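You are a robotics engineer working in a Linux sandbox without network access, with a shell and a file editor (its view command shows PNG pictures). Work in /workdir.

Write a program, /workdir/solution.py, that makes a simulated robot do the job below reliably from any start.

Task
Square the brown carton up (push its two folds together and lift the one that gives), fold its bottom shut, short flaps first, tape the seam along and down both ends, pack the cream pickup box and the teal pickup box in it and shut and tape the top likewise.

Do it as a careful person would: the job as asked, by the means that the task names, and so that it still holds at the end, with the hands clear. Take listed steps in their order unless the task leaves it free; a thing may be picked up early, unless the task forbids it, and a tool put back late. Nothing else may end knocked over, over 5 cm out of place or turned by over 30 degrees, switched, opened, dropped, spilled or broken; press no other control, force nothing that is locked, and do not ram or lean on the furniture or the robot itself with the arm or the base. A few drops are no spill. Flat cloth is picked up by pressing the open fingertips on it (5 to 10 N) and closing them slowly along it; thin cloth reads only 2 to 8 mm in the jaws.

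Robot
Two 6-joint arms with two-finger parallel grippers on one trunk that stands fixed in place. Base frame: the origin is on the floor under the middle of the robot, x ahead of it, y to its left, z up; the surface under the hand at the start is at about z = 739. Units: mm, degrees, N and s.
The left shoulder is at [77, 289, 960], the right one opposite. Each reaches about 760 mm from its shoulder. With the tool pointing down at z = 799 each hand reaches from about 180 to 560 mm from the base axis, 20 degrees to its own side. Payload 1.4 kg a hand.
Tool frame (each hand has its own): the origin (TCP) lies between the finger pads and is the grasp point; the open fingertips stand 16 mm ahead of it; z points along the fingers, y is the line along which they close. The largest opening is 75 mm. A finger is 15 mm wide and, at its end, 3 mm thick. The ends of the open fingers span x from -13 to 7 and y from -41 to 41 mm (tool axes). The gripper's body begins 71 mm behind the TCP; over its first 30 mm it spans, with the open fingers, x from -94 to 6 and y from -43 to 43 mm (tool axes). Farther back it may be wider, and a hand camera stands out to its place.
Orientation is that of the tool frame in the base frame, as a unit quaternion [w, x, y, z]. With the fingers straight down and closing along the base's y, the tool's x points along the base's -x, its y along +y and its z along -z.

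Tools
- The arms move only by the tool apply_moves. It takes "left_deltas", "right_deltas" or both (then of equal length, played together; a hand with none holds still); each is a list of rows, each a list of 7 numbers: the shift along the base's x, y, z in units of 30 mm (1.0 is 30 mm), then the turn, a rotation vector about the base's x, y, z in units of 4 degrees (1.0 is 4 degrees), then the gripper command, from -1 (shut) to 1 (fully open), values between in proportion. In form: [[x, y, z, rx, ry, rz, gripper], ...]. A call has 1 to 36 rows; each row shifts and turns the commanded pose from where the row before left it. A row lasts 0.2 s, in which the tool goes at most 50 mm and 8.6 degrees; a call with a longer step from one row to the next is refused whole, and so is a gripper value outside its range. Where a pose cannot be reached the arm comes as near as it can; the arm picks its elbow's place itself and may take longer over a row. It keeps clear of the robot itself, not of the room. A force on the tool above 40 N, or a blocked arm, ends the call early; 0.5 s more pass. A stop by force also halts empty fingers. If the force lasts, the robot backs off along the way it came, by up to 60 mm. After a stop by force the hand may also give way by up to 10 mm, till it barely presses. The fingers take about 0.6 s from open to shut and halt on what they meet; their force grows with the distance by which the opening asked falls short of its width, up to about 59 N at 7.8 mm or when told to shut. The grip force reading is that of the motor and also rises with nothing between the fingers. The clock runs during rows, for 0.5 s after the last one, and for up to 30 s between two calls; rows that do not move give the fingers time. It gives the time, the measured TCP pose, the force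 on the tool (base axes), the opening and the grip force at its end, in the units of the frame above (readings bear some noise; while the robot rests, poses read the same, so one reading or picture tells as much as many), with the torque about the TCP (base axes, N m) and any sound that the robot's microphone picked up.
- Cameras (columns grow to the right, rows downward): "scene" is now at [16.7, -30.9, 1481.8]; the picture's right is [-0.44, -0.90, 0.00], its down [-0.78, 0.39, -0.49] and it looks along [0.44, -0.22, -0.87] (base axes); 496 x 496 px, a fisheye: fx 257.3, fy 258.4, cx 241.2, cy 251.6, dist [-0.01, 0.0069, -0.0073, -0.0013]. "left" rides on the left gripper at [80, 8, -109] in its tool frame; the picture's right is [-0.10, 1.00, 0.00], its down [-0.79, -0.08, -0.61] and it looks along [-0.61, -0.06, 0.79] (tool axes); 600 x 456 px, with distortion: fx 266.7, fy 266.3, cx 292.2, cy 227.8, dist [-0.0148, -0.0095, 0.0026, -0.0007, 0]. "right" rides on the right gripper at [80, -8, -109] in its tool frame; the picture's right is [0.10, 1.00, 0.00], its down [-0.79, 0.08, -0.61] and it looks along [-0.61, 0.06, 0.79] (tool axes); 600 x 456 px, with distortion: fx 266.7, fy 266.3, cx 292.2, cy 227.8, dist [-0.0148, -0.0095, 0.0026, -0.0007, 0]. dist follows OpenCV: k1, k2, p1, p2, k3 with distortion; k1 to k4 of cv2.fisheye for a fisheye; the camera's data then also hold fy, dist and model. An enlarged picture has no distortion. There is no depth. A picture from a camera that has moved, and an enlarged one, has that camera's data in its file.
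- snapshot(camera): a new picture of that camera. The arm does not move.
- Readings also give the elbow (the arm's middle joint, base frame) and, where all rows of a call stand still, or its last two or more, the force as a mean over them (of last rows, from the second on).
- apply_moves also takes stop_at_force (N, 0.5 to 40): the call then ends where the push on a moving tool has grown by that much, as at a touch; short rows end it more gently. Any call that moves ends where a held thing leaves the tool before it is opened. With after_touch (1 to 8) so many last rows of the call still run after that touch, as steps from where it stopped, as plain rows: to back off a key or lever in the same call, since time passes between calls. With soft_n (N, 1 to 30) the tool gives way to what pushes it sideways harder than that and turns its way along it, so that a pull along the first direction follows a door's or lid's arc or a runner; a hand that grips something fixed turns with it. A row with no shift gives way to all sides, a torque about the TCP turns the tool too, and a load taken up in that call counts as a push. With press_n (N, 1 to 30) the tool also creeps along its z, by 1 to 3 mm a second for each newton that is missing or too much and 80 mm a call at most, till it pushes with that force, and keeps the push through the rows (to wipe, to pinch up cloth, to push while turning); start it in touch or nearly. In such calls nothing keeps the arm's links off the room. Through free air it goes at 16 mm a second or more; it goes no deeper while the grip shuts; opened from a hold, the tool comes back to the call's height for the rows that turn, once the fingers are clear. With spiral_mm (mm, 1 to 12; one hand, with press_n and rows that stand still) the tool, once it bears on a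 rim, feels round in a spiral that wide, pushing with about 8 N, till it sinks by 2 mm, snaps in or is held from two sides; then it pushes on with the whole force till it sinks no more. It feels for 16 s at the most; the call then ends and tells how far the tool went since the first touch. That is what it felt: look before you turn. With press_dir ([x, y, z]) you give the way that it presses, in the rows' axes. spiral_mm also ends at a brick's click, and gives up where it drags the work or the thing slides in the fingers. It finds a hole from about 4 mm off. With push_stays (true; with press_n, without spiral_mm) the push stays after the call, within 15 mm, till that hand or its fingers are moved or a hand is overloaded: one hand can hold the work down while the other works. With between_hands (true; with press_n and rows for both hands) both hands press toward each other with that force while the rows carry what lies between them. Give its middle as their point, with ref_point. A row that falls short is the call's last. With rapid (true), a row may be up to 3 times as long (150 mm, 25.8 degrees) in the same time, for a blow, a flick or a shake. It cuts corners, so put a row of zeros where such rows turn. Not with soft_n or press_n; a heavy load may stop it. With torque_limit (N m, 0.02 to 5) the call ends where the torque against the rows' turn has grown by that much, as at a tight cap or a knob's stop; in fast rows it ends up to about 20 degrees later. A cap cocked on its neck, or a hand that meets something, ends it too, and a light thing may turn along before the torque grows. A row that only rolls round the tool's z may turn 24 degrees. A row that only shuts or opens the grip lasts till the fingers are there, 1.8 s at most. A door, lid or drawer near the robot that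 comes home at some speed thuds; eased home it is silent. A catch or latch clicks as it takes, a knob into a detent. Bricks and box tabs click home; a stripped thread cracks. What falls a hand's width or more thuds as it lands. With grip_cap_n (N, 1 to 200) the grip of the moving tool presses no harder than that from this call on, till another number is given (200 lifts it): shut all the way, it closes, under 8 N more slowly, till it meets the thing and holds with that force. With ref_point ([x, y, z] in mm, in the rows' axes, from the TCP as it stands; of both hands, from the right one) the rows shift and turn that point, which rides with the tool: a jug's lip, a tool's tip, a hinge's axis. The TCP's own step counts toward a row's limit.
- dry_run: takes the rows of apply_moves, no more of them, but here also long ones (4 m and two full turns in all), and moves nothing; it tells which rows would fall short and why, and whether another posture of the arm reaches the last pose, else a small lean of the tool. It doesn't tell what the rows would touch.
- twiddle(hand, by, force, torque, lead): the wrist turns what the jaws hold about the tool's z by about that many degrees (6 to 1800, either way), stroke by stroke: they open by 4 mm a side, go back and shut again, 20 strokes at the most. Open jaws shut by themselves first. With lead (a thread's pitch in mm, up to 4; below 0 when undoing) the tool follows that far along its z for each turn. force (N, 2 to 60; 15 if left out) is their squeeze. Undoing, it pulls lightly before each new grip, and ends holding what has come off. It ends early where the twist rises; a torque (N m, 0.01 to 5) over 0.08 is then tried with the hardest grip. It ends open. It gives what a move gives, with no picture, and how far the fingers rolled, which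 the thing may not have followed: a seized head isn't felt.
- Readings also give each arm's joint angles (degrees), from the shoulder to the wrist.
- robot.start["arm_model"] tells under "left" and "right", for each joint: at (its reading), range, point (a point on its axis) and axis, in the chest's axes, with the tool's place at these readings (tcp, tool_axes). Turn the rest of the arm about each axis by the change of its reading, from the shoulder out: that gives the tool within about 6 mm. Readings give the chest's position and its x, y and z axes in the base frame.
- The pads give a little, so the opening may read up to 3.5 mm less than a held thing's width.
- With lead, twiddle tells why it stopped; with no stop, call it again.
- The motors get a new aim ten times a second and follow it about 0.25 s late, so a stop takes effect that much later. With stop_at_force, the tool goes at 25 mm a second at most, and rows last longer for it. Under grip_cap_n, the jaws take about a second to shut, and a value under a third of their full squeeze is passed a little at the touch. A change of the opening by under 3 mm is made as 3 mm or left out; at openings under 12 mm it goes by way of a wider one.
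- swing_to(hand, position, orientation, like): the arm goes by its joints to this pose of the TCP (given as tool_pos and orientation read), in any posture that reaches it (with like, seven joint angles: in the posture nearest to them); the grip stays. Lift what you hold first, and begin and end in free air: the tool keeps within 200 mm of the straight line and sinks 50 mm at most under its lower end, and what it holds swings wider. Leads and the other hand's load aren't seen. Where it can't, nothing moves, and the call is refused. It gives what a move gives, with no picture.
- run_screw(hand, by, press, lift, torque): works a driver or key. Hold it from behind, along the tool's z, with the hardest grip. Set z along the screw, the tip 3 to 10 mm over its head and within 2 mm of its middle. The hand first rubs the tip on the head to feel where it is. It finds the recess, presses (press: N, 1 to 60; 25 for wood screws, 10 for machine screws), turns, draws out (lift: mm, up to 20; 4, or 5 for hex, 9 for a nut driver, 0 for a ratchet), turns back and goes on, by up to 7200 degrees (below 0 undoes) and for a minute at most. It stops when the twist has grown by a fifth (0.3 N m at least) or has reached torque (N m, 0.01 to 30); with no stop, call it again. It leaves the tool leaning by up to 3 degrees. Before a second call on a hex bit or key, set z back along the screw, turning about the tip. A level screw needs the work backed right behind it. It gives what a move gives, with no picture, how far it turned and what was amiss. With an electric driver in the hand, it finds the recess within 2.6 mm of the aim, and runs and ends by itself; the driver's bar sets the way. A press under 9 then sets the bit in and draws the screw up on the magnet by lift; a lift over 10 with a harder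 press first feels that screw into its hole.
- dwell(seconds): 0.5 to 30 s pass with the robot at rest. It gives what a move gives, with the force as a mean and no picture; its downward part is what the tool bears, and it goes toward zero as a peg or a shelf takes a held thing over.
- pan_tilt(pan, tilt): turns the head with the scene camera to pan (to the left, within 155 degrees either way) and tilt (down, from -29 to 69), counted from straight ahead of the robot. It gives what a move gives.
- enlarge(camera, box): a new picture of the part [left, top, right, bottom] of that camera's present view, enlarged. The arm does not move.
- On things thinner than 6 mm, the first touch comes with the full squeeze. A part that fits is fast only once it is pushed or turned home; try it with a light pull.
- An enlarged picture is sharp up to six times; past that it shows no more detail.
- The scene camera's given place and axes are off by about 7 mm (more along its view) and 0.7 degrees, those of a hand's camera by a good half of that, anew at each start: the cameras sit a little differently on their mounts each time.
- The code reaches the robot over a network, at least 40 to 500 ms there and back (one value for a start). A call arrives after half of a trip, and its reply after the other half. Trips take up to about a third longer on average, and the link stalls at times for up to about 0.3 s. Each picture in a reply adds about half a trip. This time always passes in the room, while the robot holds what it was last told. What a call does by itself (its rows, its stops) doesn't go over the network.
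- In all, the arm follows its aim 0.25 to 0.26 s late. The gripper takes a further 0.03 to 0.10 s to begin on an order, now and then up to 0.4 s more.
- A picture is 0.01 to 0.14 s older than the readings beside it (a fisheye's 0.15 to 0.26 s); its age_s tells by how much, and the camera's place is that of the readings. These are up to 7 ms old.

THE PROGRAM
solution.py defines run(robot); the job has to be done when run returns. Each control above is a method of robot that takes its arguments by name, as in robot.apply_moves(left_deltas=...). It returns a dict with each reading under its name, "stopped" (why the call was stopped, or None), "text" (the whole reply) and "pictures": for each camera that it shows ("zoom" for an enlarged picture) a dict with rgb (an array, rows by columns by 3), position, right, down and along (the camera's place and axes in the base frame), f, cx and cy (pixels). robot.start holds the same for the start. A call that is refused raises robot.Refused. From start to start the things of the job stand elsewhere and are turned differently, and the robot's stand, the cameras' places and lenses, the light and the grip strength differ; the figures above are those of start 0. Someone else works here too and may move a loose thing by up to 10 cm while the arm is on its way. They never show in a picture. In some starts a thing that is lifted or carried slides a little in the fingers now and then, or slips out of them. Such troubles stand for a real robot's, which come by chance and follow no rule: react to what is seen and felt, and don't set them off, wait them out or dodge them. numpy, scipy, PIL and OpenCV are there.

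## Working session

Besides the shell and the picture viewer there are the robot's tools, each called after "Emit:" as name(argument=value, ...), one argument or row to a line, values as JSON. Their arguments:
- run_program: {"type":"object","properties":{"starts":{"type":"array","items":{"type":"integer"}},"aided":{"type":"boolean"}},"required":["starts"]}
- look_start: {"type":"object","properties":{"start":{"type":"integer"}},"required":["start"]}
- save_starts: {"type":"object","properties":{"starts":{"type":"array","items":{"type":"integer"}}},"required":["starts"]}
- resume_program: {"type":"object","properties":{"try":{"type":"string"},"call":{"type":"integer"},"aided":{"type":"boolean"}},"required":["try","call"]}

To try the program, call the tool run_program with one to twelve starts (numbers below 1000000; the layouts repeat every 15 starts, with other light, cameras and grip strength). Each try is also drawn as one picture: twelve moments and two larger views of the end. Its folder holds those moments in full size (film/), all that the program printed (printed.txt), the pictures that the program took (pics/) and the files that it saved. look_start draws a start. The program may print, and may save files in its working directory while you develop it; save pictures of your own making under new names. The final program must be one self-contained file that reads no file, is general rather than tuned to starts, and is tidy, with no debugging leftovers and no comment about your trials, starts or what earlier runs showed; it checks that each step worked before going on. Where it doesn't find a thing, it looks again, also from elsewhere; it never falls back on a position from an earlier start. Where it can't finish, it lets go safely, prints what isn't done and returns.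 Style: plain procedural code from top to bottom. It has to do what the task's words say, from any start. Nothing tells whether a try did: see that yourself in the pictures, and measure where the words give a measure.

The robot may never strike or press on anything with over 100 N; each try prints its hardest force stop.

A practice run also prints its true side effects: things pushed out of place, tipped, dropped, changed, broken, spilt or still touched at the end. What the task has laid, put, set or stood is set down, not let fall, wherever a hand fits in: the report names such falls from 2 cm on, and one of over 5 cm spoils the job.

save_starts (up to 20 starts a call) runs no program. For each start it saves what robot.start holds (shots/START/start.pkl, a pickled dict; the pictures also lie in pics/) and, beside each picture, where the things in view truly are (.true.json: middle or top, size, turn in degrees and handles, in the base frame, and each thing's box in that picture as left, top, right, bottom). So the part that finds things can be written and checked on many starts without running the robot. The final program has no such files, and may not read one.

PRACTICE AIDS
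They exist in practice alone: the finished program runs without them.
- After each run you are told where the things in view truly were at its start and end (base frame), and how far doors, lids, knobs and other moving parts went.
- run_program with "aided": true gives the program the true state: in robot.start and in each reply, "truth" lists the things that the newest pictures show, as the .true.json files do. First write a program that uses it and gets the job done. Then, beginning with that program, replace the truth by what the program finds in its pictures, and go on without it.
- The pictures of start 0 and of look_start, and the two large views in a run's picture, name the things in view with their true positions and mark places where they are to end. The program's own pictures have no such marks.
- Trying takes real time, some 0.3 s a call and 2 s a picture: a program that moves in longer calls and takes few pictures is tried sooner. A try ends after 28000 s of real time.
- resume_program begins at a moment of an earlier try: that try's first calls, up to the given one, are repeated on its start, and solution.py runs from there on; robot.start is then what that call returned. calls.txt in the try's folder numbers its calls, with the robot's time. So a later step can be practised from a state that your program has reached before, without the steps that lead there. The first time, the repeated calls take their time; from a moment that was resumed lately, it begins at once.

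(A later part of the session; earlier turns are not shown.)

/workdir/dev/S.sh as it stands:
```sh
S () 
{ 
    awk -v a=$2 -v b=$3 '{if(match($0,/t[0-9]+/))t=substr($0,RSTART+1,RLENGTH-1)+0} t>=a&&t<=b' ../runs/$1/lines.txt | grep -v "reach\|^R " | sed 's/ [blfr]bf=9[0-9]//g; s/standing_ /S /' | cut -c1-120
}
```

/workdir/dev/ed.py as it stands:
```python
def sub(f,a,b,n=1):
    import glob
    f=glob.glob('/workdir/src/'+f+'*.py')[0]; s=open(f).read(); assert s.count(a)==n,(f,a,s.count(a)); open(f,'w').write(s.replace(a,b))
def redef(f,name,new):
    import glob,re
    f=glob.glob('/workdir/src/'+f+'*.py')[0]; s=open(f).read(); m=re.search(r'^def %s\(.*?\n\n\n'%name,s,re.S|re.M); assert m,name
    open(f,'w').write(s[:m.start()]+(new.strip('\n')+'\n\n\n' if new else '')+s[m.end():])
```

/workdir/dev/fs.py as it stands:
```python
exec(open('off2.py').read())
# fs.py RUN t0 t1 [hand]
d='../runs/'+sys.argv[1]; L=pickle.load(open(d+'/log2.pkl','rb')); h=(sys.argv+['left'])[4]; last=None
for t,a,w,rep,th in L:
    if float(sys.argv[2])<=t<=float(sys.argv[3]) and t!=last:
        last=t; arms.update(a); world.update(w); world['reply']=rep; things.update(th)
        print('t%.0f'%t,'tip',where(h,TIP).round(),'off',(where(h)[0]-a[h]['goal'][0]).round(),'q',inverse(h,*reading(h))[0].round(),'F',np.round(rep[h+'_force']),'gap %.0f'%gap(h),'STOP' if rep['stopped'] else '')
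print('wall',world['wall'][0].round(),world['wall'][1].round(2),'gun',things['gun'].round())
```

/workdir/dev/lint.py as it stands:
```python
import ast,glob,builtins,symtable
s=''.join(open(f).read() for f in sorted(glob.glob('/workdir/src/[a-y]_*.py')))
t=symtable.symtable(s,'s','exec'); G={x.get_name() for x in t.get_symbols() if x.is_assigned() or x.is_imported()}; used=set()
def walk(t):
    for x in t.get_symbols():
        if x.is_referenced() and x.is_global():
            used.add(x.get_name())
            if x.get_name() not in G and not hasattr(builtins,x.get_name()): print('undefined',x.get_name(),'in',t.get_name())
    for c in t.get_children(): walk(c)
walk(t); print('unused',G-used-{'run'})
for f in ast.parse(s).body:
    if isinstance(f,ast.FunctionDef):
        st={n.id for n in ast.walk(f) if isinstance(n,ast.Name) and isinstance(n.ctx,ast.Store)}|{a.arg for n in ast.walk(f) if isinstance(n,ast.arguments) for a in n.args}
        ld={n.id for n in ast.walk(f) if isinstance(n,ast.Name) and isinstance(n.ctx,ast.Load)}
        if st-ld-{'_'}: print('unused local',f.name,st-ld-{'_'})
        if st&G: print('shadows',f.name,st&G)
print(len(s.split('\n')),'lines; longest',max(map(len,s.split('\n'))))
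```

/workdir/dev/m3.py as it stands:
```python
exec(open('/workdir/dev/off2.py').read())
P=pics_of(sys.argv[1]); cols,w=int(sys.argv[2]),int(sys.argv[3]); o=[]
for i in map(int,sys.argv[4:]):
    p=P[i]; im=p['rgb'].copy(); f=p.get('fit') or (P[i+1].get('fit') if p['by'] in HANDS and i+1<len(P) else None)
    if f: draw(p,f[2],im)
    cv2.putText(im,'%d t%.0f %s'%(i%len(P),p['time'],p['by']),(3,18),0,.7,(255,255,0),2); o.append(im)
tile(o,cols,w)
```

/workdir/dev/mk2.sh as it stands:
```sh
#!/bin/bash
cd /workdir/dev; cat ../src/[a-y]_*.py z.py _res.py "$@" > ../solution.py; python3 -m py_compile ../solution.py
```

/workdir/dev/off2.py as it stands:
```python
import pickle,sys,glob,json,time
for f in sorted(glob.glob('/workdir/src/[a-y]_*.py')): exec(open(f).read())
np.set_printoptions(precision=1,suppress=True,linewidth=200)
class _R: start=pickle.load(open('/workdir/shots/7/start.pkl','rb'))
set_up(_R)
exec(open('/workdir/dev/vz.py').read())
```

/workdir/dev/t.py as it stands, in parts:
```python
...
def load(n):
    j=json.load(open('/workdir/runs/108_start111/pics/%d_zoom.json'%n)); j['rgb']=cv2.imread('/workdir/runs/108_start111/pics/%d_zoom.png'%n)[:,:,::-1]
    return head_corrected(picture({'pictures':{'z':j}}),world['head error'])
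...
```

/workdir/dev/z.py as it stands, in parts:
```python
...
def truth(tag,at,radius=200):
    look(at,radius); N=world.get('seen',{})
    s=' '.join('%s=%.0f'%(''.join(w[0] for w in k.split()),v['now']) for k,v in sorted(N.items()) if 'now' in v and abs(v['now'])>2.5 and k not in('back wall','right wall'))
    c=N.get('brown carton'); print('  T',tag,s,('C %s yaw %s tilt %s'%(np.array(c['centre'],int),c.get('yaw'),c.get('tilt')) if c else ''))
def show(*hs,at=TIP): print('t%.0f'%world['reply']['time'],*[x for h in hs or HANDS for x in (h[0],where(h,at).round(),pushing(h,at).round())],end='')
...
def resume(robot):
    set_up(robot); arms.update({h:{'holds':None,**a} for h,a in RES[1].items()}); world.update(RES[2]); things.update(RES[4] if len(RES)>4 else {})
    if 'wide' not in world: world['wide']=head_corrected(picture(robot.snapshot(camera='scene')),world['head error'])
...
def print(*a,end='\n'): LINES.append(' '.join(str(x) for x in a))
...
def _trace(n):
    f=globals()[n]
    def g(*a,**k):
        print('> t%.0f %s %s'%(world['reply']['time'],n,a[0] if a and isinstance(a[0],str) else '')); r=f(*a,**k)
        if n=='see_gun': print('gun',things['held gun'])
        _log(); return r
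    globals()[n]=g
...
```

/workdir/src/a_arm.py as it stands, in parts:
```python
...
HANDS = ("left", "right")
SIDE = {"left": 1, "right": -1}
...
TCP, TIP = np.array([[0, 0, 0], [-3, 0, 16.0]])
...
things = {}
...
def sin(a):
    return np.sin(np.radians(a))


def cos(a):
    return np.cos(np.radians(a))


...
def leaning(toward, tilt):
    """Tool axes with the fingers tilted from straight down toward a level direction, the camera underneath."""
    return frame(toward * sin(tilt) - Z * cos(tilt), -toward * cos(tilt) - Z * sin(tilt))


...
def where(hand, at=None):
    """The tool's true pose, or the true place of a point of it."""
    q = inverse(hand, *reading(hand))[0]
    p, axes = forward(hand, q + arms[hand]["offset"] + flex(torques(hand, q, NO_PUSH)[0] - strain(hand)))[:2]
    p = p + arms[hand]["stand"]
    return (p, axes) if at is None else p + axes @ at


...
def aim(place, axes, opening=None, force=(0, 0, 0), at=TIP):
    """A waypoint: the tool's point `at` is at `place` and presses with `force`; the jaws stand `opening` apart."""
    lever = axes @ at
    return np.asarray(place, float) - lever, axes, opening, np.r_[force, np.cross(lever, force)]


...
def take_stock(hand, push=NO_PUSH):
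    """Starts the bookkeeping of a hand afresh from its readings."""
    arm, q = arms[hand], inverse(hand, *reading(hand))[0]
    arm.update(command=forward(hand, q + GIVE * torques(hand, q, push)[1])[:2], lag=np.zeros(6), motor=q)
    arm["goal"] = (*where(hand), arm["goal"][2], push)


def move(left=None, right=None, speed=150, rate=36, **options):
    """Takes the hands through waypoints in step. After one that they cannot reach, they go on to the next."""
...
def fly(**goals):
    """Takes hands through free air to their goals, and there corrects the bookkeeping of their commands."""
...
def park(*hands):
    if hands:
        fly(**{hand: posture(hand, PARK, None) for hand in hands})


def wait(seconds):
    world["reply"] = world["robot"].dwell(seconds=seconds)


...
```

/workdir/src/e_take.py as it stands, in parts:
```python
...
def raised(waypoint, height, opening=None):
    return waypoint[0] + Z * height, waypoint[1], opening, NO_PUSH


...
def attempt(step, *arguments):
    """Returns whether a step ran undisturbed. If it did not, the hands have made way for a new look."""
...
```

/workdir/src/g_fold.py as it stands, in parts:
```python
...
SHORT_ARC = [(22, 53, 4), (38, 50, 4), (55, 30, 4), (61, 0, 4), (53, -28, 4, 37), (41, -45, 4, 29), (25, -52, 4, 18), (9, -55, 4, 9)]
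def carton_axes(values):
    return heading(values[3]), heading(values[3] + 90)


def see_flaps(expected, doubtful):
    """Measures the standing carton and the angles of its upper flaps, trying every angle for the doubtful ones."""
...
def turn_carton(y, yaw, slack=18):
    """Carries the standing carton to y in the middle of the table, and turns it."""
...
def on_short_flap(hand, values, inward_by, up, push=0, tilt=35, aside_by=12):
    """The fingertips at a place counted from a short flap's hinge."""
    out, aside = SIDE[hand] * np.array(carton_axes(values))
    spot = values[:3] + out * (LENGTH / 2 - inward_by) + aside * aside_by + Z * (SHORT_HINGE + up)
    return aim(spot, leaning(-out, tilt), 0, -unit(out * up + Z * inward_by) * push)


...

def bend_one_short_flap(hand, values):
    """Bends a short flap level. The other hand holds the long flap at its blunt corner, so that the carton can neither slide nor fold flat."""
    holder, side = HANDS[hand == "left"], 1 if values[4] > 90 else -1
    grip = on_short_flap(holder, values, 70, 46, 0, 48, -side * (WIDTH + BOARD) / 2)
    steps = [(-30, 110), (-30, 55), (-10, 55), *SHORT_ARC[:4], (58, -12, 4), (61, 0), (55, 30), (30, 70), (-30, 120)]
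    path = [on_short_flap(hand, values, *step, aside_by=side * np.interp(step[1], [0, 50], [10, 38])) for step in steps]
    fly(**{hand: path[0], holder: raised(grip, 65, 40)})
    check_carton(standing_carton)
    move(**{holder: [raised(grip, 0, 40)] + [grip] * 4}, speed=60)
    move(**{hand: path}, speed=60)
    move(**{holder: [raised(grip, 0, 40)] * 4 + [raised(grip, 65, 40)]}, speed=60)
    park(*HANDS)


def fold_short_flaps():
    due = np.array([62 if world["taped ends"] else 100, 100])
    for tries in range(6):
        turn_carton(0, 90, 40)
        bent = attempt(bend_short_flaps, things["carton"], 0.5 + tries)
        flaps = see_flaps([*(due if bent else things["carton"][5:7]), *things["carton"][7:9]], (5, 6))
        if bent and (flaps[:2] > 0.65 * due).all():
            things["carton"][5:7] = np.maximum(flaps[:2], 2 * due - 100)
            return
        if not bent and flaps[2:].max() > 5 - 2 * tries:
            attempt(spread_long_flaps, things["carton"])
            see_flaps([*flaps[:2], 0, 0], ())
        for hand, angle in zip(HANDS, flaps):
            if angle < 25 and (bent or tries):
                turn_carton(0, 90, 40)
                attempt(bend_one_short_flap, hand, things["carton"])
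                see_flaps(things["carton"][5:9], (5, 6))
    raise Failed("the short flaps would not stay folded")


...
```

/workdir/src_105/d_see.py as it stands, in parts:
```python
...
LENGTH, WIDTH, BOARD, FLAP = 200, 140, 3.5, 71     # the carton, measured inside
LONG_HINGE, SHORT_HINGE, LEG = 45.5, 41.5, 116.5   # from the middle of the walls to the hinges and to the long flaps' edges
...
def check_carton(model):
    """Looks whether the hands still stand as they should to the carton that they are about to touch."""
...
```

Emit:
resume_program(
  try="108_start110",
  call=168,
  aided=true,
)

```text
start 110: the program ran to its end; ended at 857 s after 156 calls; force stops 0; side effects: none; picture: runs/114_start110/film.png
truly, at the start (base frame, mm): brown carton middle [472.0, 170.0, 743.0], turned -86.0 degrees; cream pickup box middle [444.0, -193.0, 758.0], turned -173.0 degrees; brown carton inside top [432.0, 168.0, 815.0], turned -86.0 degrees; teal pickup box middle [463.0, -338.0, 758.0], turned 180.0 degrees; brown carton back bottom flap middle [400.0, 25.0, 752.0], turned to 0.0 degrees (shut 90.0, open 0.0); red tape gun middle [544.0, 435.0, 770.0], turned -6.0 degrees; brown carton back wall middle [481.0, 31.0, 752.0], turned to 178.0 degrees (shut 90.0, open 0.0); brown carton left bottom flap middle [393.0, 195.0, 749.0], turned to 0.0 degrees (shut 90.0, open 0.0); brown carton back top flap middle [562.0, 36.0, 752.0], turned to 0.0 degrees (shut 90.0, open 0.0); brown carton left wall middle [470.0, 200.0, 749.0], turned to 2.0 degrees (shut 90.0, open 0.0); brown carton front bottom flap middle [391.0, 165.0, 743.0], turned to 0.0 degrees (shut 90.0, open 0.0); brown carton left top flap middle [547.0, 205.0, 749.0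], turned to 0.0 degrees (shut 90.0, open 0.0)
truly, at the end (base frame, mm): brown carton middle [310.0, -17.0, 858.0], turned -87.0 degrees; cream pickup box middle [504.0, -248.0, 758.0], turned -173.0 degrees; brown carton inside top [381.0, -14.0, 897.0], turned -87.0 degrees; teal pickup box middle [463.0, -338.0, 758.0], turned 180.0 degrees; brown carton right bottom flap middle [382.0, -86.0, 927.0], turned to 38.7 degrees (shut 90.0, open 0.0); brown carton left bottom flap middle [376.0, 92.0, 935.0], turned to 5.1 degrees (shut 90.0, open 0.0); brown carton right wall middle [386.0, -108.0, 858.0], turned to 95.9 degrees (shut 90.0, open 0.0); brown carton left wall middle [376.0, 95.0, 858.0], turned to 95.9 degrees (shut 90.0, open 0.0); green jack plug middle [567.0, -476.0, 783.0], turned -95.0 degrees; brown carton right top flap middle [385.0, -108.0, 780.0], turned to 0.0 degrees (shut 90.0, open 0.0); yellow jack plug middle [562.0, -535.0, 783.0], turned -95.0 degrees; red tape gun middle [602.0, 378.0, 770.0], turned -56.0 degrees; brown carton front bottom flap middle [309.0, -17.0, 939.0], turned to -1.6 degrees (shut 90.0, open 0.0); brown carton left top flap middle [376.0, 95.0, 780.0], turned to 0.0 degrees (shut 90.0, open 0.0); brown carton back bottom flap middle [451.0, 4.0, 939.0], turned to 0.9 degrees (shut 90.0, open 0.0); red jack plug middle [557.0, -595.0, 783.0], turned -95.0 degrees
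truly, parts that move: brown carton back bottom flap turns from 90 (shut) to 0 (open) degrees: 0 at the start, -0.6 to 1.7 on the way, 0.9 at the end; brown carton back wall turns from 90 (shut) to 0 (open) degrees: 178 at the start, 83 to 178 on the way, 84.1 at the end; brown carton left bottom flap turns from 90 (shut) to 0 (open) degrees: 0 at the start, -0.8 to 6.4 on the way, 5.1 at the end; brown carton back top flap turns from 90 (shut) to 0 (open) degrees: 0 at the start, 0 to 1.3 on the way, 0.8 at the end; brown carton left wall turns from 90 (shut) to 0 (open) degrees: 2 at the start, 2 to 97 on the way, 95.9 at the end; brown carton front bottom flap turns from 90 (shut) to 0 (open) degrees: 0 at the start, -2.3 to 0.5 on the way, -1.6 at the end; brown carton left top flap turns from 90 (shut) to 0 (open) degrees: 0 at the start, 0 to 0 on the way, 0 at the end; brown carton right bottom flap turns from 90 (shut) to 0 (open) degrees: 38.3 at the start, 36.3 to 45.4 on the way, 38.7 at the end
FAILED the short flaps would not stay folded
```

```bash
cd /workdir/dev; . S.sh; S 114_start110 390 560 | head -40; python3 fs.py 114_start110 414 445
```

```text
t395 #6 S 374 -81 852 100 84 99 101 12 -3 1 -1 0 2 0.42 rbf=36
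t395 #7 S 374 -81 852 100 84 0 37 12 -4 1 -1 0 2 0.43 rbf=36
> t395 carry_by_flaps 
t404 #8 S 374 -81 852 100 85 0 37 12 -3 0 -1 0 1 0.31 lw=85 rbf=36
t418 #10 S 378 5 852 93 86 1 38 9 -3 1 -1 -0 2 0.37 lw=86 rbf=37
> t418 bend_one_short_flap left
t424 #11 S 378 5 852 93 87 0 38 6 -2 1 -1 -0 2 0.39 lw=86 rbf=37
t446 #12 S 382 -9 852 92 96 5 37 5 -2 0 -1 0 2 0.35 lw=96 rbf=37
t446 #13 S 382 -10 852 93 96 5 37 4 -2 1 -2 0 1 0.36 lw=96 rbf=37
> t446 bend_short_flaps 
t455 #14 S 382 -10 852 92 96 5 38 5 -2 1 -2 1 1 0.36 lw=96 rbf=37
t476 #15 S 386 -96 852 98 86 103 102 5 -2 1 -2 1 1 0.38 rbf=39
t476 #16 S 386 -96 852 98 86 -2 40 5 -2 1 -2 0 2 0.41 rbf=39
> t476 carry_by_flaps 
t485 #17 S 386 -95 852 98 86 -4 39 5 -2 1 -2 1 1 0.34 lw=87 rbf=39
t498 #18 S 382 3 852 92 87 -1 40 1 0 0 -3 -2 1 0.38 lw=87 rbf=39
> t498 bend_one_short_flap left
t504 #19 S 382 4 852 92 87 -0 40 1 0 0 -3 -1 0 0.39 lw=87 rbf=39
t525 #20 S 386 -8 852 91 96 4 39 -0 -1 1 -4 -1 -0 0.37 lbf=3 lw=96 rbf=39
t525 #21 S 386 -8 852 91 96 4 39 -0 -0 1 -4 -1 -2 0.37 lbf=3 lw=96 rbf=39
> t525 bend_short_flaps 
t534 #22 S 386 -8 852 91 96 4 39 -1 -0 1 -4 -2 -3 0.38 lbf=3 lw=96 rbf=39
t556 #23 S 388 -95 852 97 86 104 99 4 -2 0 -5 -0 -3 0.41 lbf=3 rbf=39
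t556 #24 S 388 -95 852 97 86 0 40 4 -2 1 -4 0 2 0.43 lbf=3 rbf=39
> t556 carry_by_flaps 
t416 tip [ 391.  105. 1006.] off [1. 4. 2.] q [-42.  -8. 112.  32.  31. -27.] F [-1. -0. -2.] gap 40 
t418 tip [ 379.  372. 1012.] off [-0.  4. -1.] q [14.  3. 90. 67.  1.  5.] F [-2. -1. -2.] gap 40 
t424 tip [ 412.  139. 1007.] off [2. 2. 3.] q [-14.  13.  81.  70. -32.  73.] F [-2.  0. -1.] gap 0 
t430 tip [ 412.  139. 1007.] off [2. 2. 3.] q [-14.  13.  81.  70. -32.  73.] F [-2.  1. -1.] gap 0 
t439 tip [ 410.  141. 1017.] off [0. 4. 3.] q [-14.  13.  79.  72. -32.  73.] F [-1.  1. -1.] gap 0 
t442 tip [ 410.  141. 1017.] off [0. 4. 3.] q [-14.  13.  79.  72. -32.  73.] F [-1.  0. -0.] gap 0 
wall [441. 588. 738.] [0.1 1.  0. ] gun [535. 433. 733. -56.   0.]
```

```bash
cd /workdir/dev; grep -n "" ../runs/114_start110/calls.txt | sed -n '1,3p;28,42p' | cut -c1-120; cat t3.py | head -20; cat mk.sh 2>/dev/null; ls *.sh; ls | tr '\n' ' '
```

```text
1:1 1.4 s pan_tilt
2:2 4.2 s apply_moves
3:3 4.4 s snapshot
28:28 28.2 s snapshot
29:29 28.5 s snapshot
30:30 32.3 s apply_moves
31:31 33.5 s dwell
32:32 33.7 s snapshot
33:33 34.0 s snapshot
34:34 36.8 s apply_moves
35:35 37.9 s dwell
36:36 38.1 s snapshot
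37:37 38.5 s snapshot
38:38 41.1 s apply_moves
39:39 42.3 s dwell
40:40 42.5 s snapshot
41:41 42.8 s snapshot
42:42 44.6 s apply_moves
exec(open('/workdir/dev/off2.py').read())
L=pickle.load(open('/workdir/runs/109_start110/log2.pkl','rb'))
l=[l for l in L if l[0]<304][-1]; l[2].pop('seen',0); print(l[0],l[4]['carton'])
open('_res.py','w').write('RES=pickle.loads(%r)\n'%pickle.dumps(l))
#!/bin/bash
cd /workdir/dev; cat "$@" > ../solution.py; python3 -m py_compile ../solution.py
L.sh
S.sh
cl.sh
last.sh
ln.sh
mk.sh
mk2.sh
F.pkl G.pkl L.sh R7.pkl S.sh S15.pkl _e.py _res.py _res110.py _res111.py _t.py ba0.py ba1.py ba2.py ba3.py ba4.py ba5.py ba6.py ba7.py cam.py cl.sh crop.py dbg.py dg.py dry.py e.py e1.py e2.py e3.py e4.py e5.py e6.py e7.py e8.py e9.py ed.py f1.py f10.py f11.py f12.py f13.py f14.py f15.py f16.py f17.py f18.py f19.py f2.py f20.py f21.py f22.py f23.py f24.py f25.py f3.py f4.py f5.py f6.py f7.py f8.py f9.py fake.py fake2.py fall.py fl.py fs.py g0.py g1.py g2.py gen.py gt.py gun.py hb.py hm.py ika.py kin.py last.sh lf.py lg.py lg2.py lg3.py lib0.py lint.py ln.sh longflaps.py m2.py m3.py mem.py mk.sh mk2.sh mont.py ob.py off.py off2.py ov.py pc.py pk.py pk2.py pk3.py pv.py q1.py q10.py q11.py q12.py q2.py q3.py q4.py q5.py q6.py q7.py q8.py q9.py res.py res2.py rm.py scan.py scan2.py scan3.py shortflaps.py sq.py standup.py sv.py sw.py sw2.py t.py t1.py t10.py t2.py t3.py t4.py t4b.py t5.py t6.py t7.py t8.py t9.py te.py tp.py tp2.py tq.py vc.py vz.py z.py 
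```

```bash
cd /workdir/dev; cat > rs.py <<'EOF'
exec(open('/workdir/dev/off2.py').read())
# rs.py RUN t : state at the last log entry before t
L=pickle.load(open('/workdir/runs/%s/log2.pkl'%sys.argv[1],'rb'))
l=[l for l in L if l[0]<=float(sys.argv[2])][-1]; l[2].pop('seen',0); print(l[0],l[4]['carton'])
open('_res.py','w').write('RES=pickle.loads(%r)\n'%pickle.dumps(l))
print([x.strip() for x in open('/workdir/runs/%s/calls.txt'%sys.argv[1]) if abs(float(x.split()[1])-l[0])<1.0])
EOF
python3 rs.py 114_start110 419
cat > f26.py <<'EOF'
def main(robot):
    resume(robot)
    for h in HANDS: take_stock(h)
    hand='left'; values=things['carton']
    holder, side = HANDS[hand == "left"], 1 if values[4] > 90 else -1
    grip = on_short_flap(holder, values, 70, 46, 0, 48, -side * (WIDTH + BOARD) / 2)
    steps = [(-30, 110), (-30, 55), (-10, 55),(5,55,2), *SHORT_ARC[:4], (58, -12, 4), (61, 0), (55, 30), (30, 70), (-30, 120)]
    path = [on_short_flap(hand, values, *step, aside_by=side * np.interp(step[1], [0, 50], [10, 38])) for step in steps]
    fly(**{hand: path[0], holder: raised(grip, 65, 40)})
    move(**{holder: [raised(grip, 0, 40)] + [grip] * 4}, speed=60)
    for st,w in list(zip(steps,path))[:9]:
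        move(**{hand: w}, speed=60); wait(.5); print(st,(w[0]+w[1]@TIP).round()); show(); truth('',values[:3]+Z*40,170)
EOF
./mk2.sh f26.py
```

```text
418.5 [378.    5.1 852.2  92.6  86.4   0.6  37.8   9.1  -2.9   0.8  -1.   -0.1   2.2]
['191 418.5 s apply_moves', '192 418.7 s enlarge']
```

Emit:
resume_program(
  try="114_start110",
  call=192,
  aided=true,
)

```text
start 110: the program ran to its end; ended at 451 s after 29 calls; force stops 0; side effects: carton left is still touched; carton left bottom is still touched; carton back bottom is still touched; picture: runs/115_start110/film.png
truly, at the start (base frame, mm): brown carton middle [472.0, 170.0, 743.0], turned -86.0 degrees; cream pickup box middle [444.0, -193.0, 758.0], turned -173.0 degrees; brown carton inside top [432.0, 168.0, 815.0], turned -86.0 degrees; teal pickup box middle [463.0, -338.0, 758.0], turned 180.0 degrees; brown carton back bottom flap middle [400.0, 25.0, 752.0], turned to 0.0 degrees (shut 90.0, open 0.0); red tape gun middle [544.0, 435.0, 770.0], turned -6.0 degrees; brown carton back wall middle [481.0, 31.0, 752.0], turned to 178.0 degrees (shut 90.0, open 0.0); brown carton left bottom flap middle [393.0, 195.0, 749.0], turned to 0.0 degrees (shut 90.0, open 0.0); brown carton back top flap middle [562.0, 36.0, 752.0], turned to 0.0 degrees (shut 90.0, open 0.0); brown carton left wall middle [470.0, 200.0, 749.0], turned to 2.0 degrees (shut 90.0, open 0.0); brown carton front bottom flap middle [391.0, 165.0, 743.0], turned to 0.0 degrees (shut 90.0, open 0.0); brown carton left top flap middle [547.0, 205.0, 749.0], turned to 0.0 degrees (shut 90.0, open 0.0)
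truly, at the end (base frame, mm): brown carton middle [317.0, -25.0, 858.0], turned -87.0 degrees; cream pickup box middle [504.0, -248.0, 758.0], turned -173.0 degrees; brown carton inside top [389.0, -21.0, 897.0], turned -87.0 degrees; teal pickup box middle [463.0, -338.0, 758.0], turned 180.0 degrees; brown carton left bottom flap middle [384.0, 82.0, 934.0], turned to 15.7 degrees (shut 90.0, open 0.0); brown carton back bottom flap middle [458.0, 4.0, 939.0], turned to 0.2 degrees (shut 90.0, open 0.0); brown carton left wall middle [382.0, 91.0, 858.0], turned to 98.8 degrees (shut 90.0, open 0.0); brown carton right bottom flap middle [388.0, -91.0, 928.0], turned to 37.1 degrees (shut 90.0, open 0.0); brown carton back wall middle [458.0, 4.0, 858.0], turned to 81.3 degrees (shut 90.0, open 0.0); brown carton left top flap middle [382.0, 91.0, 780.0], turned to 0.0 degrees (shut 90.0, open 0.0); brown carton right wall middle [393.0, -112.0, 858.0], turned to 98.7 degrees (shut 90.0, open 0.0); brown carton front bottom flap middle [315.0, -25.0, 939.0], turned to -3.7 degrees (shut 90.0, open 0.0); brown carton back top flap middle [457.0, 4.0, 776.0], turned to 0.8 degrees (shut 90.0, open 0.0); brown carton front top flap middle [317.0, -25.0, 776.0], turned to 0.6 degrees (shut 90.0, open 0.0); brown carton right top flap middle [393.0, -112.0, 780.0], turned to -0.0 degrees (shut 90.0, open 0.0); carton leaflet middle [761.0, -11.0, 874.0], turned -106.0 degrees
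truly, parts that move: brown carton back bottom flap turns from 90 (shut) to 0 (open) degrees: 0 at the start, -0.6 to 0.9 on the way, 0.2 at the end; brown carton back wall turns from 90 (shut) to 0 (open) degrees: 178 at the start, 81.2 to 178 on the way, 81.3 at the end; brown carton left bottom flap turns from 90 (shut) to 0 (open) degrees: 0 at the start, -0.3 to 16.1 on the way, 15.7 at the end; brown carton back top flap turns from 90 (shut) to 0 (open) degrees: 0 at the start, 0 to 0.8 on the way, 0.8 at the end; brown carton left wall turns from 90 (shut) to 0 (open) degrees: 2 at the start, 2 to 98.8 on the way, 98.8 at the end; brown carton front bottom flap turns from 90 (shut) to 0 (open) degrees: 0 at the start, -3.8 to 0.5 on the way, -3.7 at the end; brown carton left top flap turns from 90 (shut) to 0 (open) degrees: 0 at the start, 0 to 0 on the way, 0 at the end; brown carton right bottom flap turns from 90 (shut) to 0 (open) degrees: 38.3 at the start, 36.3 to 42.5 on the way, 37.1 at the end
[]
```

```bash
cd /workdir/dev; cat ../runs/115_start110/lines.txt | paste - - - | cut -c1-220; python3 m3.py 115_start110 3 500 2 4 5 6 7 8
```

```text
(-30, 110) [ 410.  137. 1004.]	t428 l [ 412.  134. 1006.] [ 1. -1. -1.] r [450. -17. 942.] [ 1.  0. -0.]	  T  lw=86 rbf=37 C [310  12 858] yaw -87.0 tilt 90
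(-30, 55) [410. 137. 949.]	t432 l [408. 135. 947.] [0. 0. 1.] r [450. -17. 942.] [ 1.  0. -0.]	  T  lw=86 rbf=37 C [310  12 858] yaw -87.0 tilt 90
(-10, 55) [411. 117. 949.]	t434 l [409. 116. 949.] [ 1. -0. -0.] r [450. -17. 942.] [ 1.  0. -0.]	  T  lw=86 rbf=37 C [310  12 858] yaw -87.0 tilt 90
(5, 55, 2) [412. 102. 949.]	t437 l [412. 100. 951.] [ 1. -2. -1.] r [450. -17. 942.] [ 1.  0. -0.]	  T  lbf=6 lw=86 rbf=37 C [310  11 858] yaw -86.0 tilt 90
(22, 53, 4) [412.  85. 947.]	t439 l [412.  84. 947.] [ 1. -4. -2.] r [451. -18. 942.] [ 1.  1. -0.]	  T  lbf=14 lw=97 rbf=37 C [314 -16 858] yaw -87.0 tilt 90
(38, 50, 4) [413.  69. 944.]	t442 l [409.  82. 938.] [ 1. -6. -3.] r [454. -23. 942.] [ 1.  2. -1.]	  T  fbf=-3 lbf=14 lw=98 rbf=37 C [316 -19 858] yaw -87.0 tilt 90
(55, 30, 4) [403.  51. 924.]	t445 l [390.  84. 908.] [ 2. -8. -5.] r [455. -25. 941.] [ 1.  2. -2.]	  T  fbf=-4 lbf=14 lw=99 rbf=37 C [317 -23 858] yaw -87.0 tilt 90
(61, 0, 4) [386.  45. 894.]	t448 l [388.  85. 894.] [  3.  -9. -12.] r [456. -26. 942.] [ 1.  3. -2.]	  T  fbf=-4 lbf=16 lw=99 rbf=37 C [317 -25 858] yaw -87.0 tilt 90
(58, -12, 4) [386.  48. 882.]	t450 l [388.  85. 893.] [  4. -10. -16.] r [456. -27. 942.] [ 1.  3. -2.]	  T  fbf=-4 lbf=16 lw=99 rbf=37 C [317 -25 858] yaw -87.0 tilt 90
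```

View /workdir/m.png

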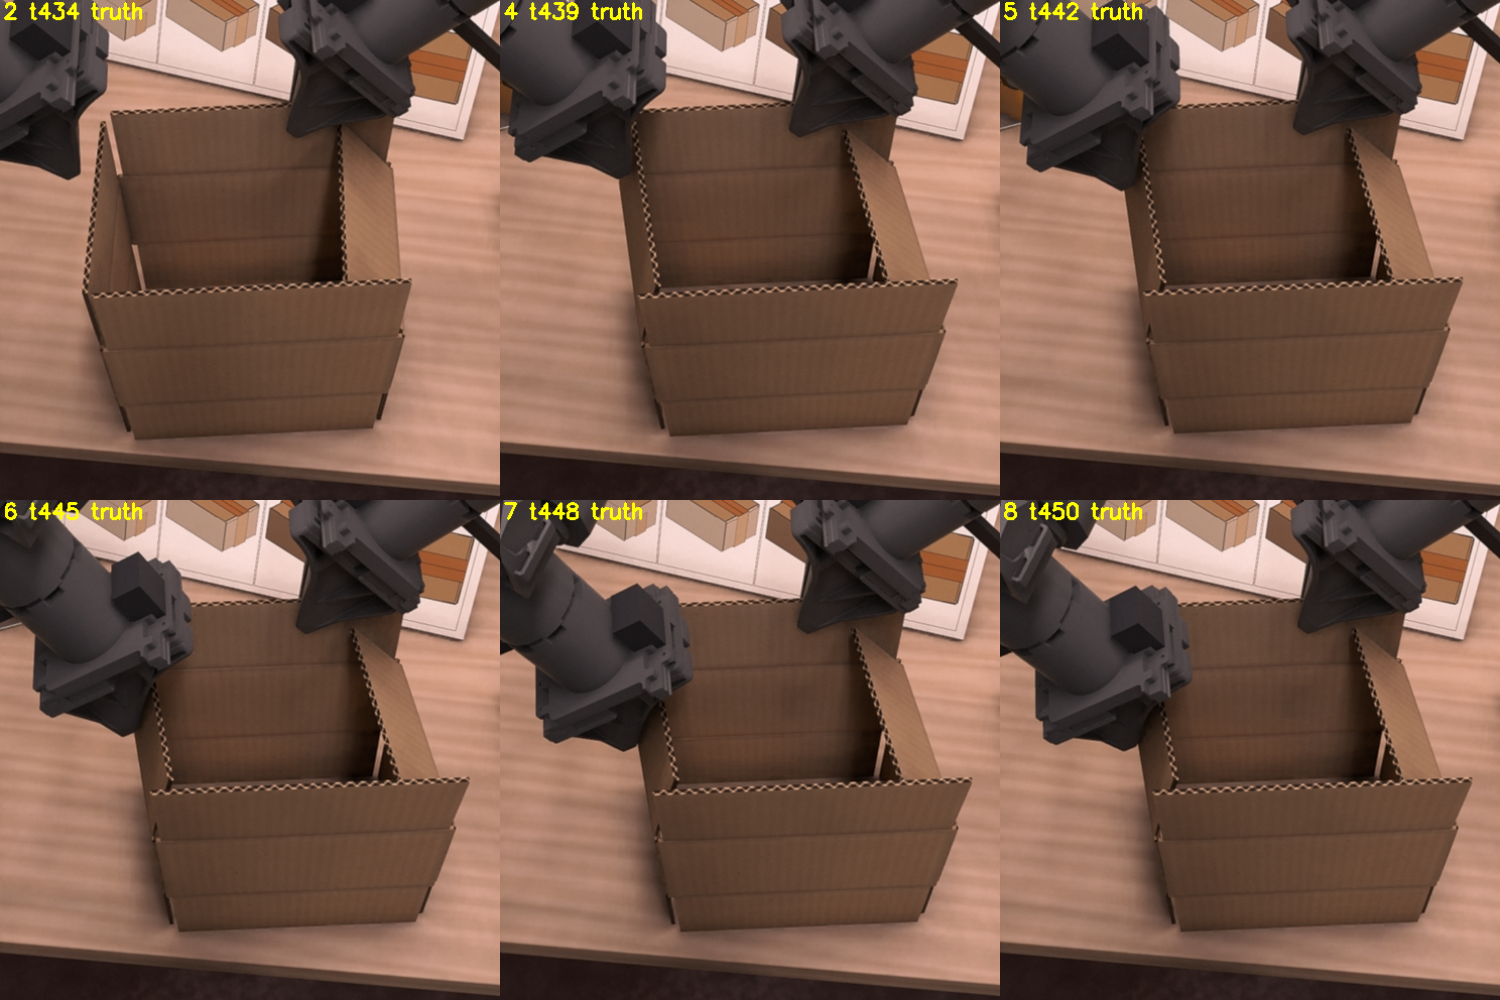

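```bash
cd /workdir/dev; cat > /tmp/e.py <<'EOF'
from ed import *
redef('g','bend_one_short_flap','''def bend_one_short_flap(hand, values):
    """Bends the short flap that has stayed up.

    Meanwhile one finger of the other hand holds the other flap level, which keeps the carton square, and one backs its wall up.
    """
    holder, (along, across) = HANDS[hand == "left"], carton_axes(values)
    out, axes = SIDE[holder] * along, leaning(-across, 12)
    hinge = values[:3] + out * (LENGTH / 2 + BOARD) + Z * SHORT_HINGE
    astride = [aim(hinge + out * off + Z * up, axes, 50, -Z * push, TIP + 25 * out @ axes) for off, up, push in ((22, 110, 0), (20, 40, 0), (1, -12, 4))]
    path = [on_short_flap(hand, values, *step, aside_by=0) for step in [(-30, 110), (-30, 55), (8, 55, 1), *SHORT_ARC[:4]]]
    fly(**{hand: path[0], holder: astride[0]})
    check_carton(standing_carton)
    move(**{hand: path[1:], holder: astride}, speed=50)
    wait(1)
    move(**{hand: [on_short_flap(hand, values, *step) for step in ((55, 30), (30, 70), (-30, 120))], holder: astride[::-1]}, speed=60)
    park(*HANDS)
''')
sub('g','''        for hand, angle in zip(HANDS, flaps):
            if angle < 25 and (bent or tries):
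                turn_carton(0, 90, 40)
                attempt(bend_one_short_flap, hand, things["carton"])
                see_flaps(things["carton"][5:9], (5, 6))
''','''        if flaps[:2].min() < 25 < flaps[:2].max():
            turn_carton(0, 90, 40)
            attempt(bend_one_short_flap, HANDS[flaps[:2].argmin()], things["carton"])
            see_flaps(things["carton"][5:9], (5, 6))
''')
EOF
python3 - < /tmp/e.py; python3 lint.py | tail -1
cat > f26.py <<'EOF'
for _n in ('bend_one_short_flap','spread_long_flaps'): _trace(_n)
_w=wait
def wait(s):
    _w(s); show(); truth('',things['carton'][:3]+Z*40,190)
def main(robot):
    resume(robot)
    for h in HANDS: take_stock(h)
    bend_one_short_flap('left',things['carton']); f=see_flaps(things["carton"][5:9], (5, 6))
    if f[0]>25: fold_short_flaps()
EOF
./mk2.sh f26.py
```

```text
1996 lines; longest 166
```

Emit:
resume_program(
  try="114_start110",
  call=192,
  aided=true,
)

```text
start 110: the program ran to its end; ended at 444 s after 9 calls; force stops 0; side effects: none; picture: runs/116_start110/film.png
truly, at the start (base frame, mm): brown carton middle [472.0, 170.0, 743.0], turned -86.0 degrees; cream pickup box middle [444.0, -193.0, 758.0], turned -173.0 degrees; brown carton inside top [432.0, 168.0, 815.0], turned -86.0 degrees; teal pickup box middle [463.0, -338.0, 758.0], turned 180.0 degrees; brown carton back bottom flap middle [400.0, 25.0, 752.0], turned to 0.0 degrees (shut 90.0, open 0.0); red tape gun middle [544.0, 435.0, 770.0], turned -6.0 degrees; brown carton back wall middle [481.0, 31.0, 752.0], turned to 178.0 degrees (shut 90.0, open 0.0); brown carton left bottom flap middle [393.0, 195.0, 749.0], turned to 0.0 degrees (shut 90.0, open 0.0); brown carton back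 top flap middle [562.0, 36.0, 752.0], turned to 0.0 degrees (shut 90.0, open 0.0); brown carton left wall middle [470.0, 200.0, 749.0], turned to 2.0 degrees (shut 90.0, open 0.0); brown carton front bottom flap middle [391.0, 165.0, 743.0], turned to 0.0 degrees (shut 90.0, open 0.0); brown carton left top flap middle [547.0, 205.0, 749.0], turned to 0.0 degrees (shut 90.0, open 0.0)
truly, at the end (base frame, mm): brown carton middle [308.0, -16.0, 858.0], turned -86.0 degrees; cream pickup box middle [504.0, -248.0, 758.0], turned -173.0 degrees; brown carton inside top [379.0, -11.0, 897.0], turned -86.0 degrees; teal pickup box middle [463.0, -338.0, 758.0], turned 180.0 degrees; brown carton right bottom flap middle [386.0, -87.0, 920.0], turned to 54.1 degrees (shut 90.0, open 0.0); brown carton right wall middle [387.0, -116.0, 858.0], turned to 87.2 degrees (shut 90.0, open 0.0); brown carton left bottom flap middle [373.0, 84.0, 935.0], turned to 5.8 degrees (shut 90.0, open 0.0); green jack plug middle [567.0, -476.0, 783.0], turned -95.0 degrees; brown carton left wall middle [373.0, 87.0, 858.0], turned to 87.2 degrees (shut 90.0, open 0.0); brown carton right top flap middle [387.0, -116.0, 780.0], turned to -0.0 degrees (shut 90.0, open 0.0); yellow jack plug middle [562.0, -535.0, 783.0], turned -95.0 degrees; red tape gun middle [602.0, 378.0, 770.0], turned -56.0 degrees; brown carton front bottom flap middle [308.0, -16.0, 939.0], turned to 0.5 degrees (shut 90.0, open 0.0); brown carton back bottom flap middle [452.0, -13.0, 939.0], turned to -0.8 degrees (shut 90.0, open 0.0); brown carton left top flap middle [373.0, 87.0, 780.0], turned to 0.0 degrees (shut 90.0, open 0.0); red jack plug middle [557.0, -595.0, 783.0], turned -95.0 degrees
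truly, parts that move: brown carton back bottom flap turns from 90 (shut) to 0 (open) degrees: 0 at the start, -0.8 to 0 on the way, -0.8 at the end; brown carton back wall turns from 90 (shut) to 0 (open) degrees: 178 at the start, 92 to 178 on the way, 92.8 at the end; brown carton left bottom flap turns from 90 (shut) to 0 (open) degrees: 0 at the start, -0.3 to 17.4 on the way, 5.8 at the end; brown carton back top flap turns from 90 (shut) to 0 (open) degrees: 0 at the start, 0 to 1.1 on the way, 0.5 at the end; brown carton left wall turns from 90 (shut) to 0 (open) degrees: 2 at the start, 2 to 88 on the way, 87.2 at the end; brown carton front bottom flap turns from 90 (shut) to 0 (open) degrees: 0 at the start, 0 to 0.5 on the way, 0.5 at the end; brown carton left top flap turns from 90 (shut) to 0 (open) degrees: 0 at the start, 0 to 0 on the way, 0 at the end; brown carton right bottom flap turns from 90 (shut) to 0 (open) degrees: 37.3 at the start, 37.3 to 95.5 on the way, 54.1 at the end
[]
```

```bash
cd /workdir/dev; head -30 ../runs/116_start110/lines.txt | cut -c1-160; python3 m3.py 116_start110 3 500 0 1 2
```

```text
> t419 bend_one_short_flap left
t423 #0 standing_ 378 5 852 93 86 1 38 9 -2 1 -1 -0 2 0.36 lw=86 rbf=37
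t433 l [376.  86. 893.] [  3. -10. -13.] r [385. -92. 895.] [  1.   4. -11.]
  T  lbf=17 lw=88 rbf=96 C [313  -8 858] yaw -88.0 tilt 90
t441 #2 standing_ 375 -21 852 94 87 6 52 5 -4 1 -1 1 3 0.38 lbf=6 lw=87 rbf=54
t441 #3 standing_ 376 -21 852 94 87 6 54 5 -4 2 -0 0 4 0.36 lbf=6 lw=87 rbf=54
```

View /workdir/m.png

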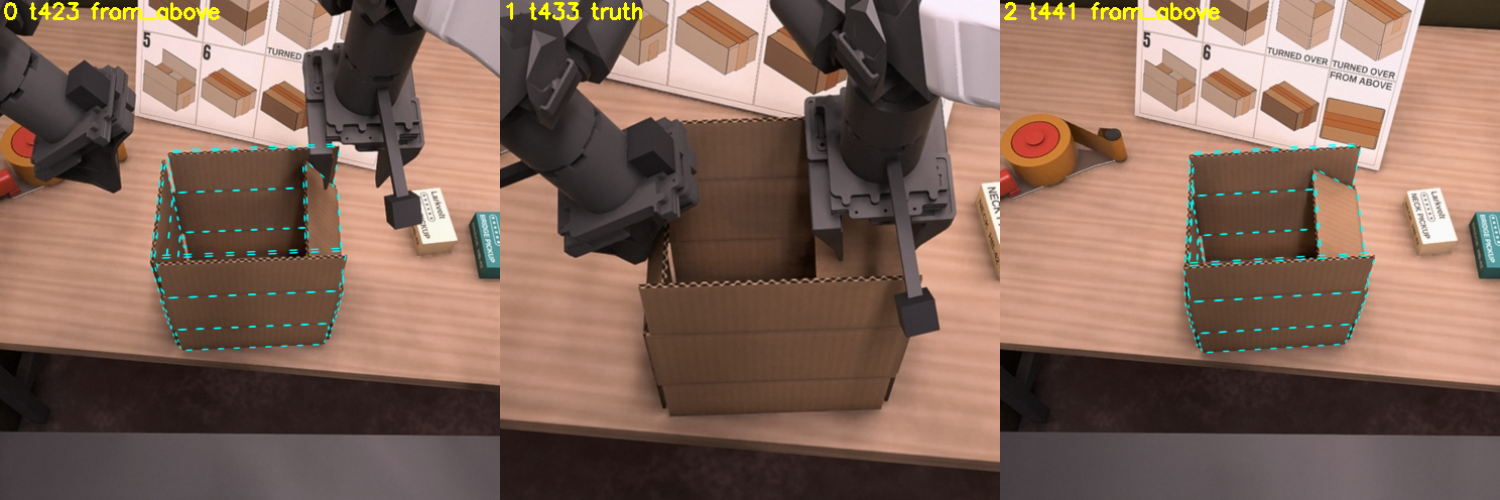

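```bash
cd /workdir/dev; cat > f26.py <<'EOF'
def main(robot):
    resume(robot)
    for h in HANDS: take_stock(h)
    hand='left'; values=things['carton']
    holder, (along, across) = HANDS[hand == "left"], carton_axes(values)
    out, axes = SIDE[holder] * along, leaning(-across, 12)
    hinge = values[:3] + out * (LENGTH / 2 + BOARD) + Z * SHORT_HINGE
    astride = [aim(hinge + out * off + Z * up, axes, 50, -Z * push, TIP + 25 * out @ axes) for off, up, push in ((22, 110, 0), (20, 40, 0), (1, -12, 4))]
    path = [on_short_flap(hand, values, *step, aside_by=0) for step in [(-30, 110), (-30, 55), (0, 57, 1)]]
    fly(**{hand: path[0], holder: astride[0]})
    move(**{hand: path, holder: astride}, speed=50)
    steer=np.zeros(3)
    for a in range(0,102,7):
        w=on_short_flap(hand,values,57*sin(a),57*cos(a),min(4,a/3),aside_by=0)
        move(left=(w[0]+steer,*w[1:]),speed=60)
        steer=np.clip(steer+0.8*(w[0]+w[1]@TIP-where(hand,TIP)),-35,35)
        print(a,steer.round()); show(); truth('',values[:3]+Z*40,190)
EOF
./mk2.sh f26.py
```

```text
(no output)
```

Emit:
resume_program(
  try="114_start110",
  call=192,
  aided=true,
)

```text
start 110: the program ran to its end; ended at 445 s after 32 calls; force stops 0; side effects: carton right is still touched; carton left bottom is still touched; carton right bottom is still touched; carton back bottom is still touched; picture: runs/117_start110/film.png
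truly, at the start (base frame, mm): brown carton middle [472.0, 170.0, 743.0], turned -86.0 degrees; cream pickup box middle [444.0, -193.0, 758.0], turned -173.0 degrees; brown carton inside top [432.0, 168.0, 815.0], turned -86.0 degrees; teal pickup box middle [463.0, -338.0, 758.0], turned 180.0 degrees; brown carton back bottom flap middle [400.0, 25.0, 752.0], turned to 0.0 degrees (shut 90.0, open 0.0); red tape gun middle [544.0, 435.0, 770.0], turned -6.0 degrees; brown carton back wall middle [481.0, 31.0, 752.0], turned to 178.0 degrees (shut 90.0, open 0.0); brown carton left bottom flap middle [393.0, 195.0, 749.0], turned to 0.0 degrees (shut 90.0, open 0.0); brown carton back top flap middle [562.0, 36.0, 752.0], turned to 0.0 degrees (shut 90.0, open 0.0); brown carton left wall middle [470.0, 200.0, 749.0], turned to 2.0 degrees (shut 90.0, open 0.0); brown carton front bottom flap middle [391.0, 165.0, 743.0], turned to 0.0 degrees (shut 90.0, open 0.0); brown carton left top flap middle [547.0, 205.0, 749.0], turned to 0.0 degrees (shut 90.0, open 0.0)
truly, at the end (base frame, mm): brown carton middle [310.0, 3.0, 858.0], turned -87.0 degrees; cream pickup box middle [504.0, -248.0, 758.0], turned -173.0 degrees; brown carton inside top [382.0, 8.0, 897.0], turned -87.0 degrees; teal pickup box middle [463.0, -338.0, 758.0], turned 180.0 degrees; brown carton left bottom flap middle [378.0, 76.0, 888.0], turned to 109.0 degrees (shut 90.0, open 0.0); brown carton right bottom flap middle [386.0, -60.0, 889.0], turned to 106.3 degrees (shut 90.0, open 0.0); brown carton right wall middle [388.0, -94.0, 858.0], turned to 89.9 degrees (shut 90.0, open 0.0); brown carton left wall middle [376.0, 109.0, 858.0], turned to 89.9 degrees (shut 90.0, open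 0.0); brown carton back bottom flap middle [454.0, 12.0, 939.0], turned to -1.0 degrees (shut 90.0, open 0.0); brown carton back wall middle [454.0, 12.0, 858.0], turned to 90.1 degrees (shut 90.0, open 0.0); brown carton front bottom flap middle [311.0, 3.0, 939.0], turned to 0.5 degrees (shut 90.0, open 0.0); brown carton right top flap middle [388.0, -94.0, 780.0], turned to -0.0 degrees (shut 90.0, open 0.0); brown carton left top flap middle [376.0, 109.0, 780.0], turned to 0.0 degrees (shut 90.0, open 0.0); brown carton back top flap middle [453.0, 12.0, 776.0], turned to 1.6 degrees (shut 90.0, open 0.0); brown carton front top flap middle [311.0, 3.0, 776.0], turned to 0.4 degrees (shut 90.0, open 0.0); carton leaflet middle [761.0, -11.0, 874.0], turned -106.0 degrees
truly, parts that move: brown carton back bottom flap turns from 90 (shut) to 0 (open) degrees: 0 at the start, -1.1 to 0 on the way, -1 at the end; brown carton back wall turns from 90 (shut) to 0 (open) degrees: 178 at the start, 90.1 to 178 on the way, 90.1 at the end; brown carton left bottom flap turns from 90 (shut) to 0 (open) degrees: 0 at the start, -0.3 to 109 on the way, 109 at the end; brown carton back top flap turns from 90 (shut) to 0 (open) degrees: 0 at the start, 0 to 1.6 on the way, 1.6 at the end; brown carton left wall turns from 90 (shut) to 0 (open) degrees: 2 at the start, 2 to 89.9 on the way, 89.9 at the end; brown carton front bottom flap turns from 90 (shut) to 0 (open) degrees: 0 at the start, 0 to 0.5 on the way, 0.5 at the end; brown carton left top flap turns from 90 (shut) to 0 (open) degrees: 0 at the start, 0 to 0 on the way, 0 at the end; brown carton right bottom flap turns from 90 (shut) to 0 (open) degrees: 37.3 at the start, 37.3 to 107.7 on the way, 106.3 at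 the end
[]
```

```bash
cd /workdir/dev; cat ../runs/117_start110/lines.txt | paste - - - | cut -c1-200
```

```text
0 [-4. -2. -2.]	t427 l [378. 107. 953.] [ 1. -1. -2.] r [384. -78. 884.] [ 0.  1. -5.]	  T  lw=87 rbf=108 C [310  12 858] yaw -87.0 tilt 90
7 [-4. -1. -2.]	t429 l [375.  97. 950.] [ 1. -4. -2.] r [384. -78. 884.] [ 0.  1. -5.]	  T  lbf=9 lw=88 rbf=107 C [310  10 858] yaw -87.0 tilt 90
14 [-3.  1. -2.]	t430 l [373.  89. 949.] [ 1. -5. -2.] r [384. -78. 884.] [ 0.  1. -5.]	  T  lbf=13 lw=89 rbf=106 C [309   4 858] yaw -86.0 tilt 90
21 [-1. -2. -1.]	t431 l [372.  88. 945.] [ 1. -5. -3.] r [384. -78. 884.] [ 0.  1. -5.]	  T  lbf=15 lw=89 rbf=106 C [310   4 858] yaw -86.0 tilt 90
28 [ 1. -5.  2.]	t432 l [373.  82. 941.] [ 1. -5. -3.] r [384. -78. 884.] [ 0.  1. -5.]	  T  lbf=22 lw=89 rbf=106 C [310   3 858] yaw -86.0 tilt 90
35 [ 2. -6.  3.]	t434 l [374.  74. 938.] [ 1. -5. -2.] r [384. -78. 884.] [ 0.  1. -5.]	  T  lbf=32 lw=89 rbf=106 C [310   3 858] yaw -86.0 tilt 90
42 [ 2. -8.  4.]	t435 l [375.  68. 935.] [ 1. -5. -3.] r [384. -78. 884.] [ 0.  1. -5.]	  T  lbf=39 lw=89 rbf=106 C [310   3 858] yaw -86.0 tilt 90
49 [ 2. -9.  5.]	t436 l [375.  64. 930.] [ 1. -5. -4.] r [384. -78. 884.] [ 0.  1. -5.]	  T  lbf=46 lw=90 rbf=106 C [310   3 858] yaw -86.0 tilt 90
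56 [  2. -10.   5.]	t437 l [376.  59. 926.] [ 1. -5. -5.] r [384. -78. 884.] [ 0.  1. -5.]	  T  lbf=53 lw=90 rbf=106 C [310   3 858] yaw -86.0 tilt 90
63 [  2. -11.   4.]	t439 l [376.  55. 921.] [ 1. -5. -5.] r [384. -78. 884.] [-0.  1. -5.]	  T  lbf=60 lw=90 rbf=106 C [310   3 858] yaw -87.0 tilt 90
70 [  2. -11.   4.]	t440 l [376.  52. 913.] [ 1. -4. -5.] r [384. -78. 884.] [-0.  1. -5.]	  T  lbf=72 lw=90 rbf=106 C [310   3 858] yaw -87.0 tilt 90
77 [  2. -12.   3.]	t441 l [376.  50. 907.] [ 1. -4. -6.] r [384. -78. 884.] [-0.  1. -5.]	  T  lbf=82 lw=90 rbf=106 C [310   3 858] yaw -87.0 tilt 90
84 [  2. -13.   3.]	t442 l [376.  49. 900.] [ 2. -4. -7.] r [384. -78. 884.] [-0.  1. -5.]	  T  lbf=92 lw=90 rbf=106 C [310   3 858] yaw -87.0 tilt 90
91 [  2. -14.   3.]	t444 l [376.  49. 893.] [ 1. -3. -6.] r [384. -78. 884.] [-0.  1. -5.]	  T  lbf=103 lw=90 rbf=106 C [310   3 858] yaw -87.0 tilt 90
98 [ 0. -9.  3.]	t445 l [379.  42. 886.] [ 1. -2. -5.] r [384. -78. 884.] [-0.  1. -5.]	  T  lbf=109 lw=90 rbf=106 C [310   3 858] yaw -87.0 tilt 90
```

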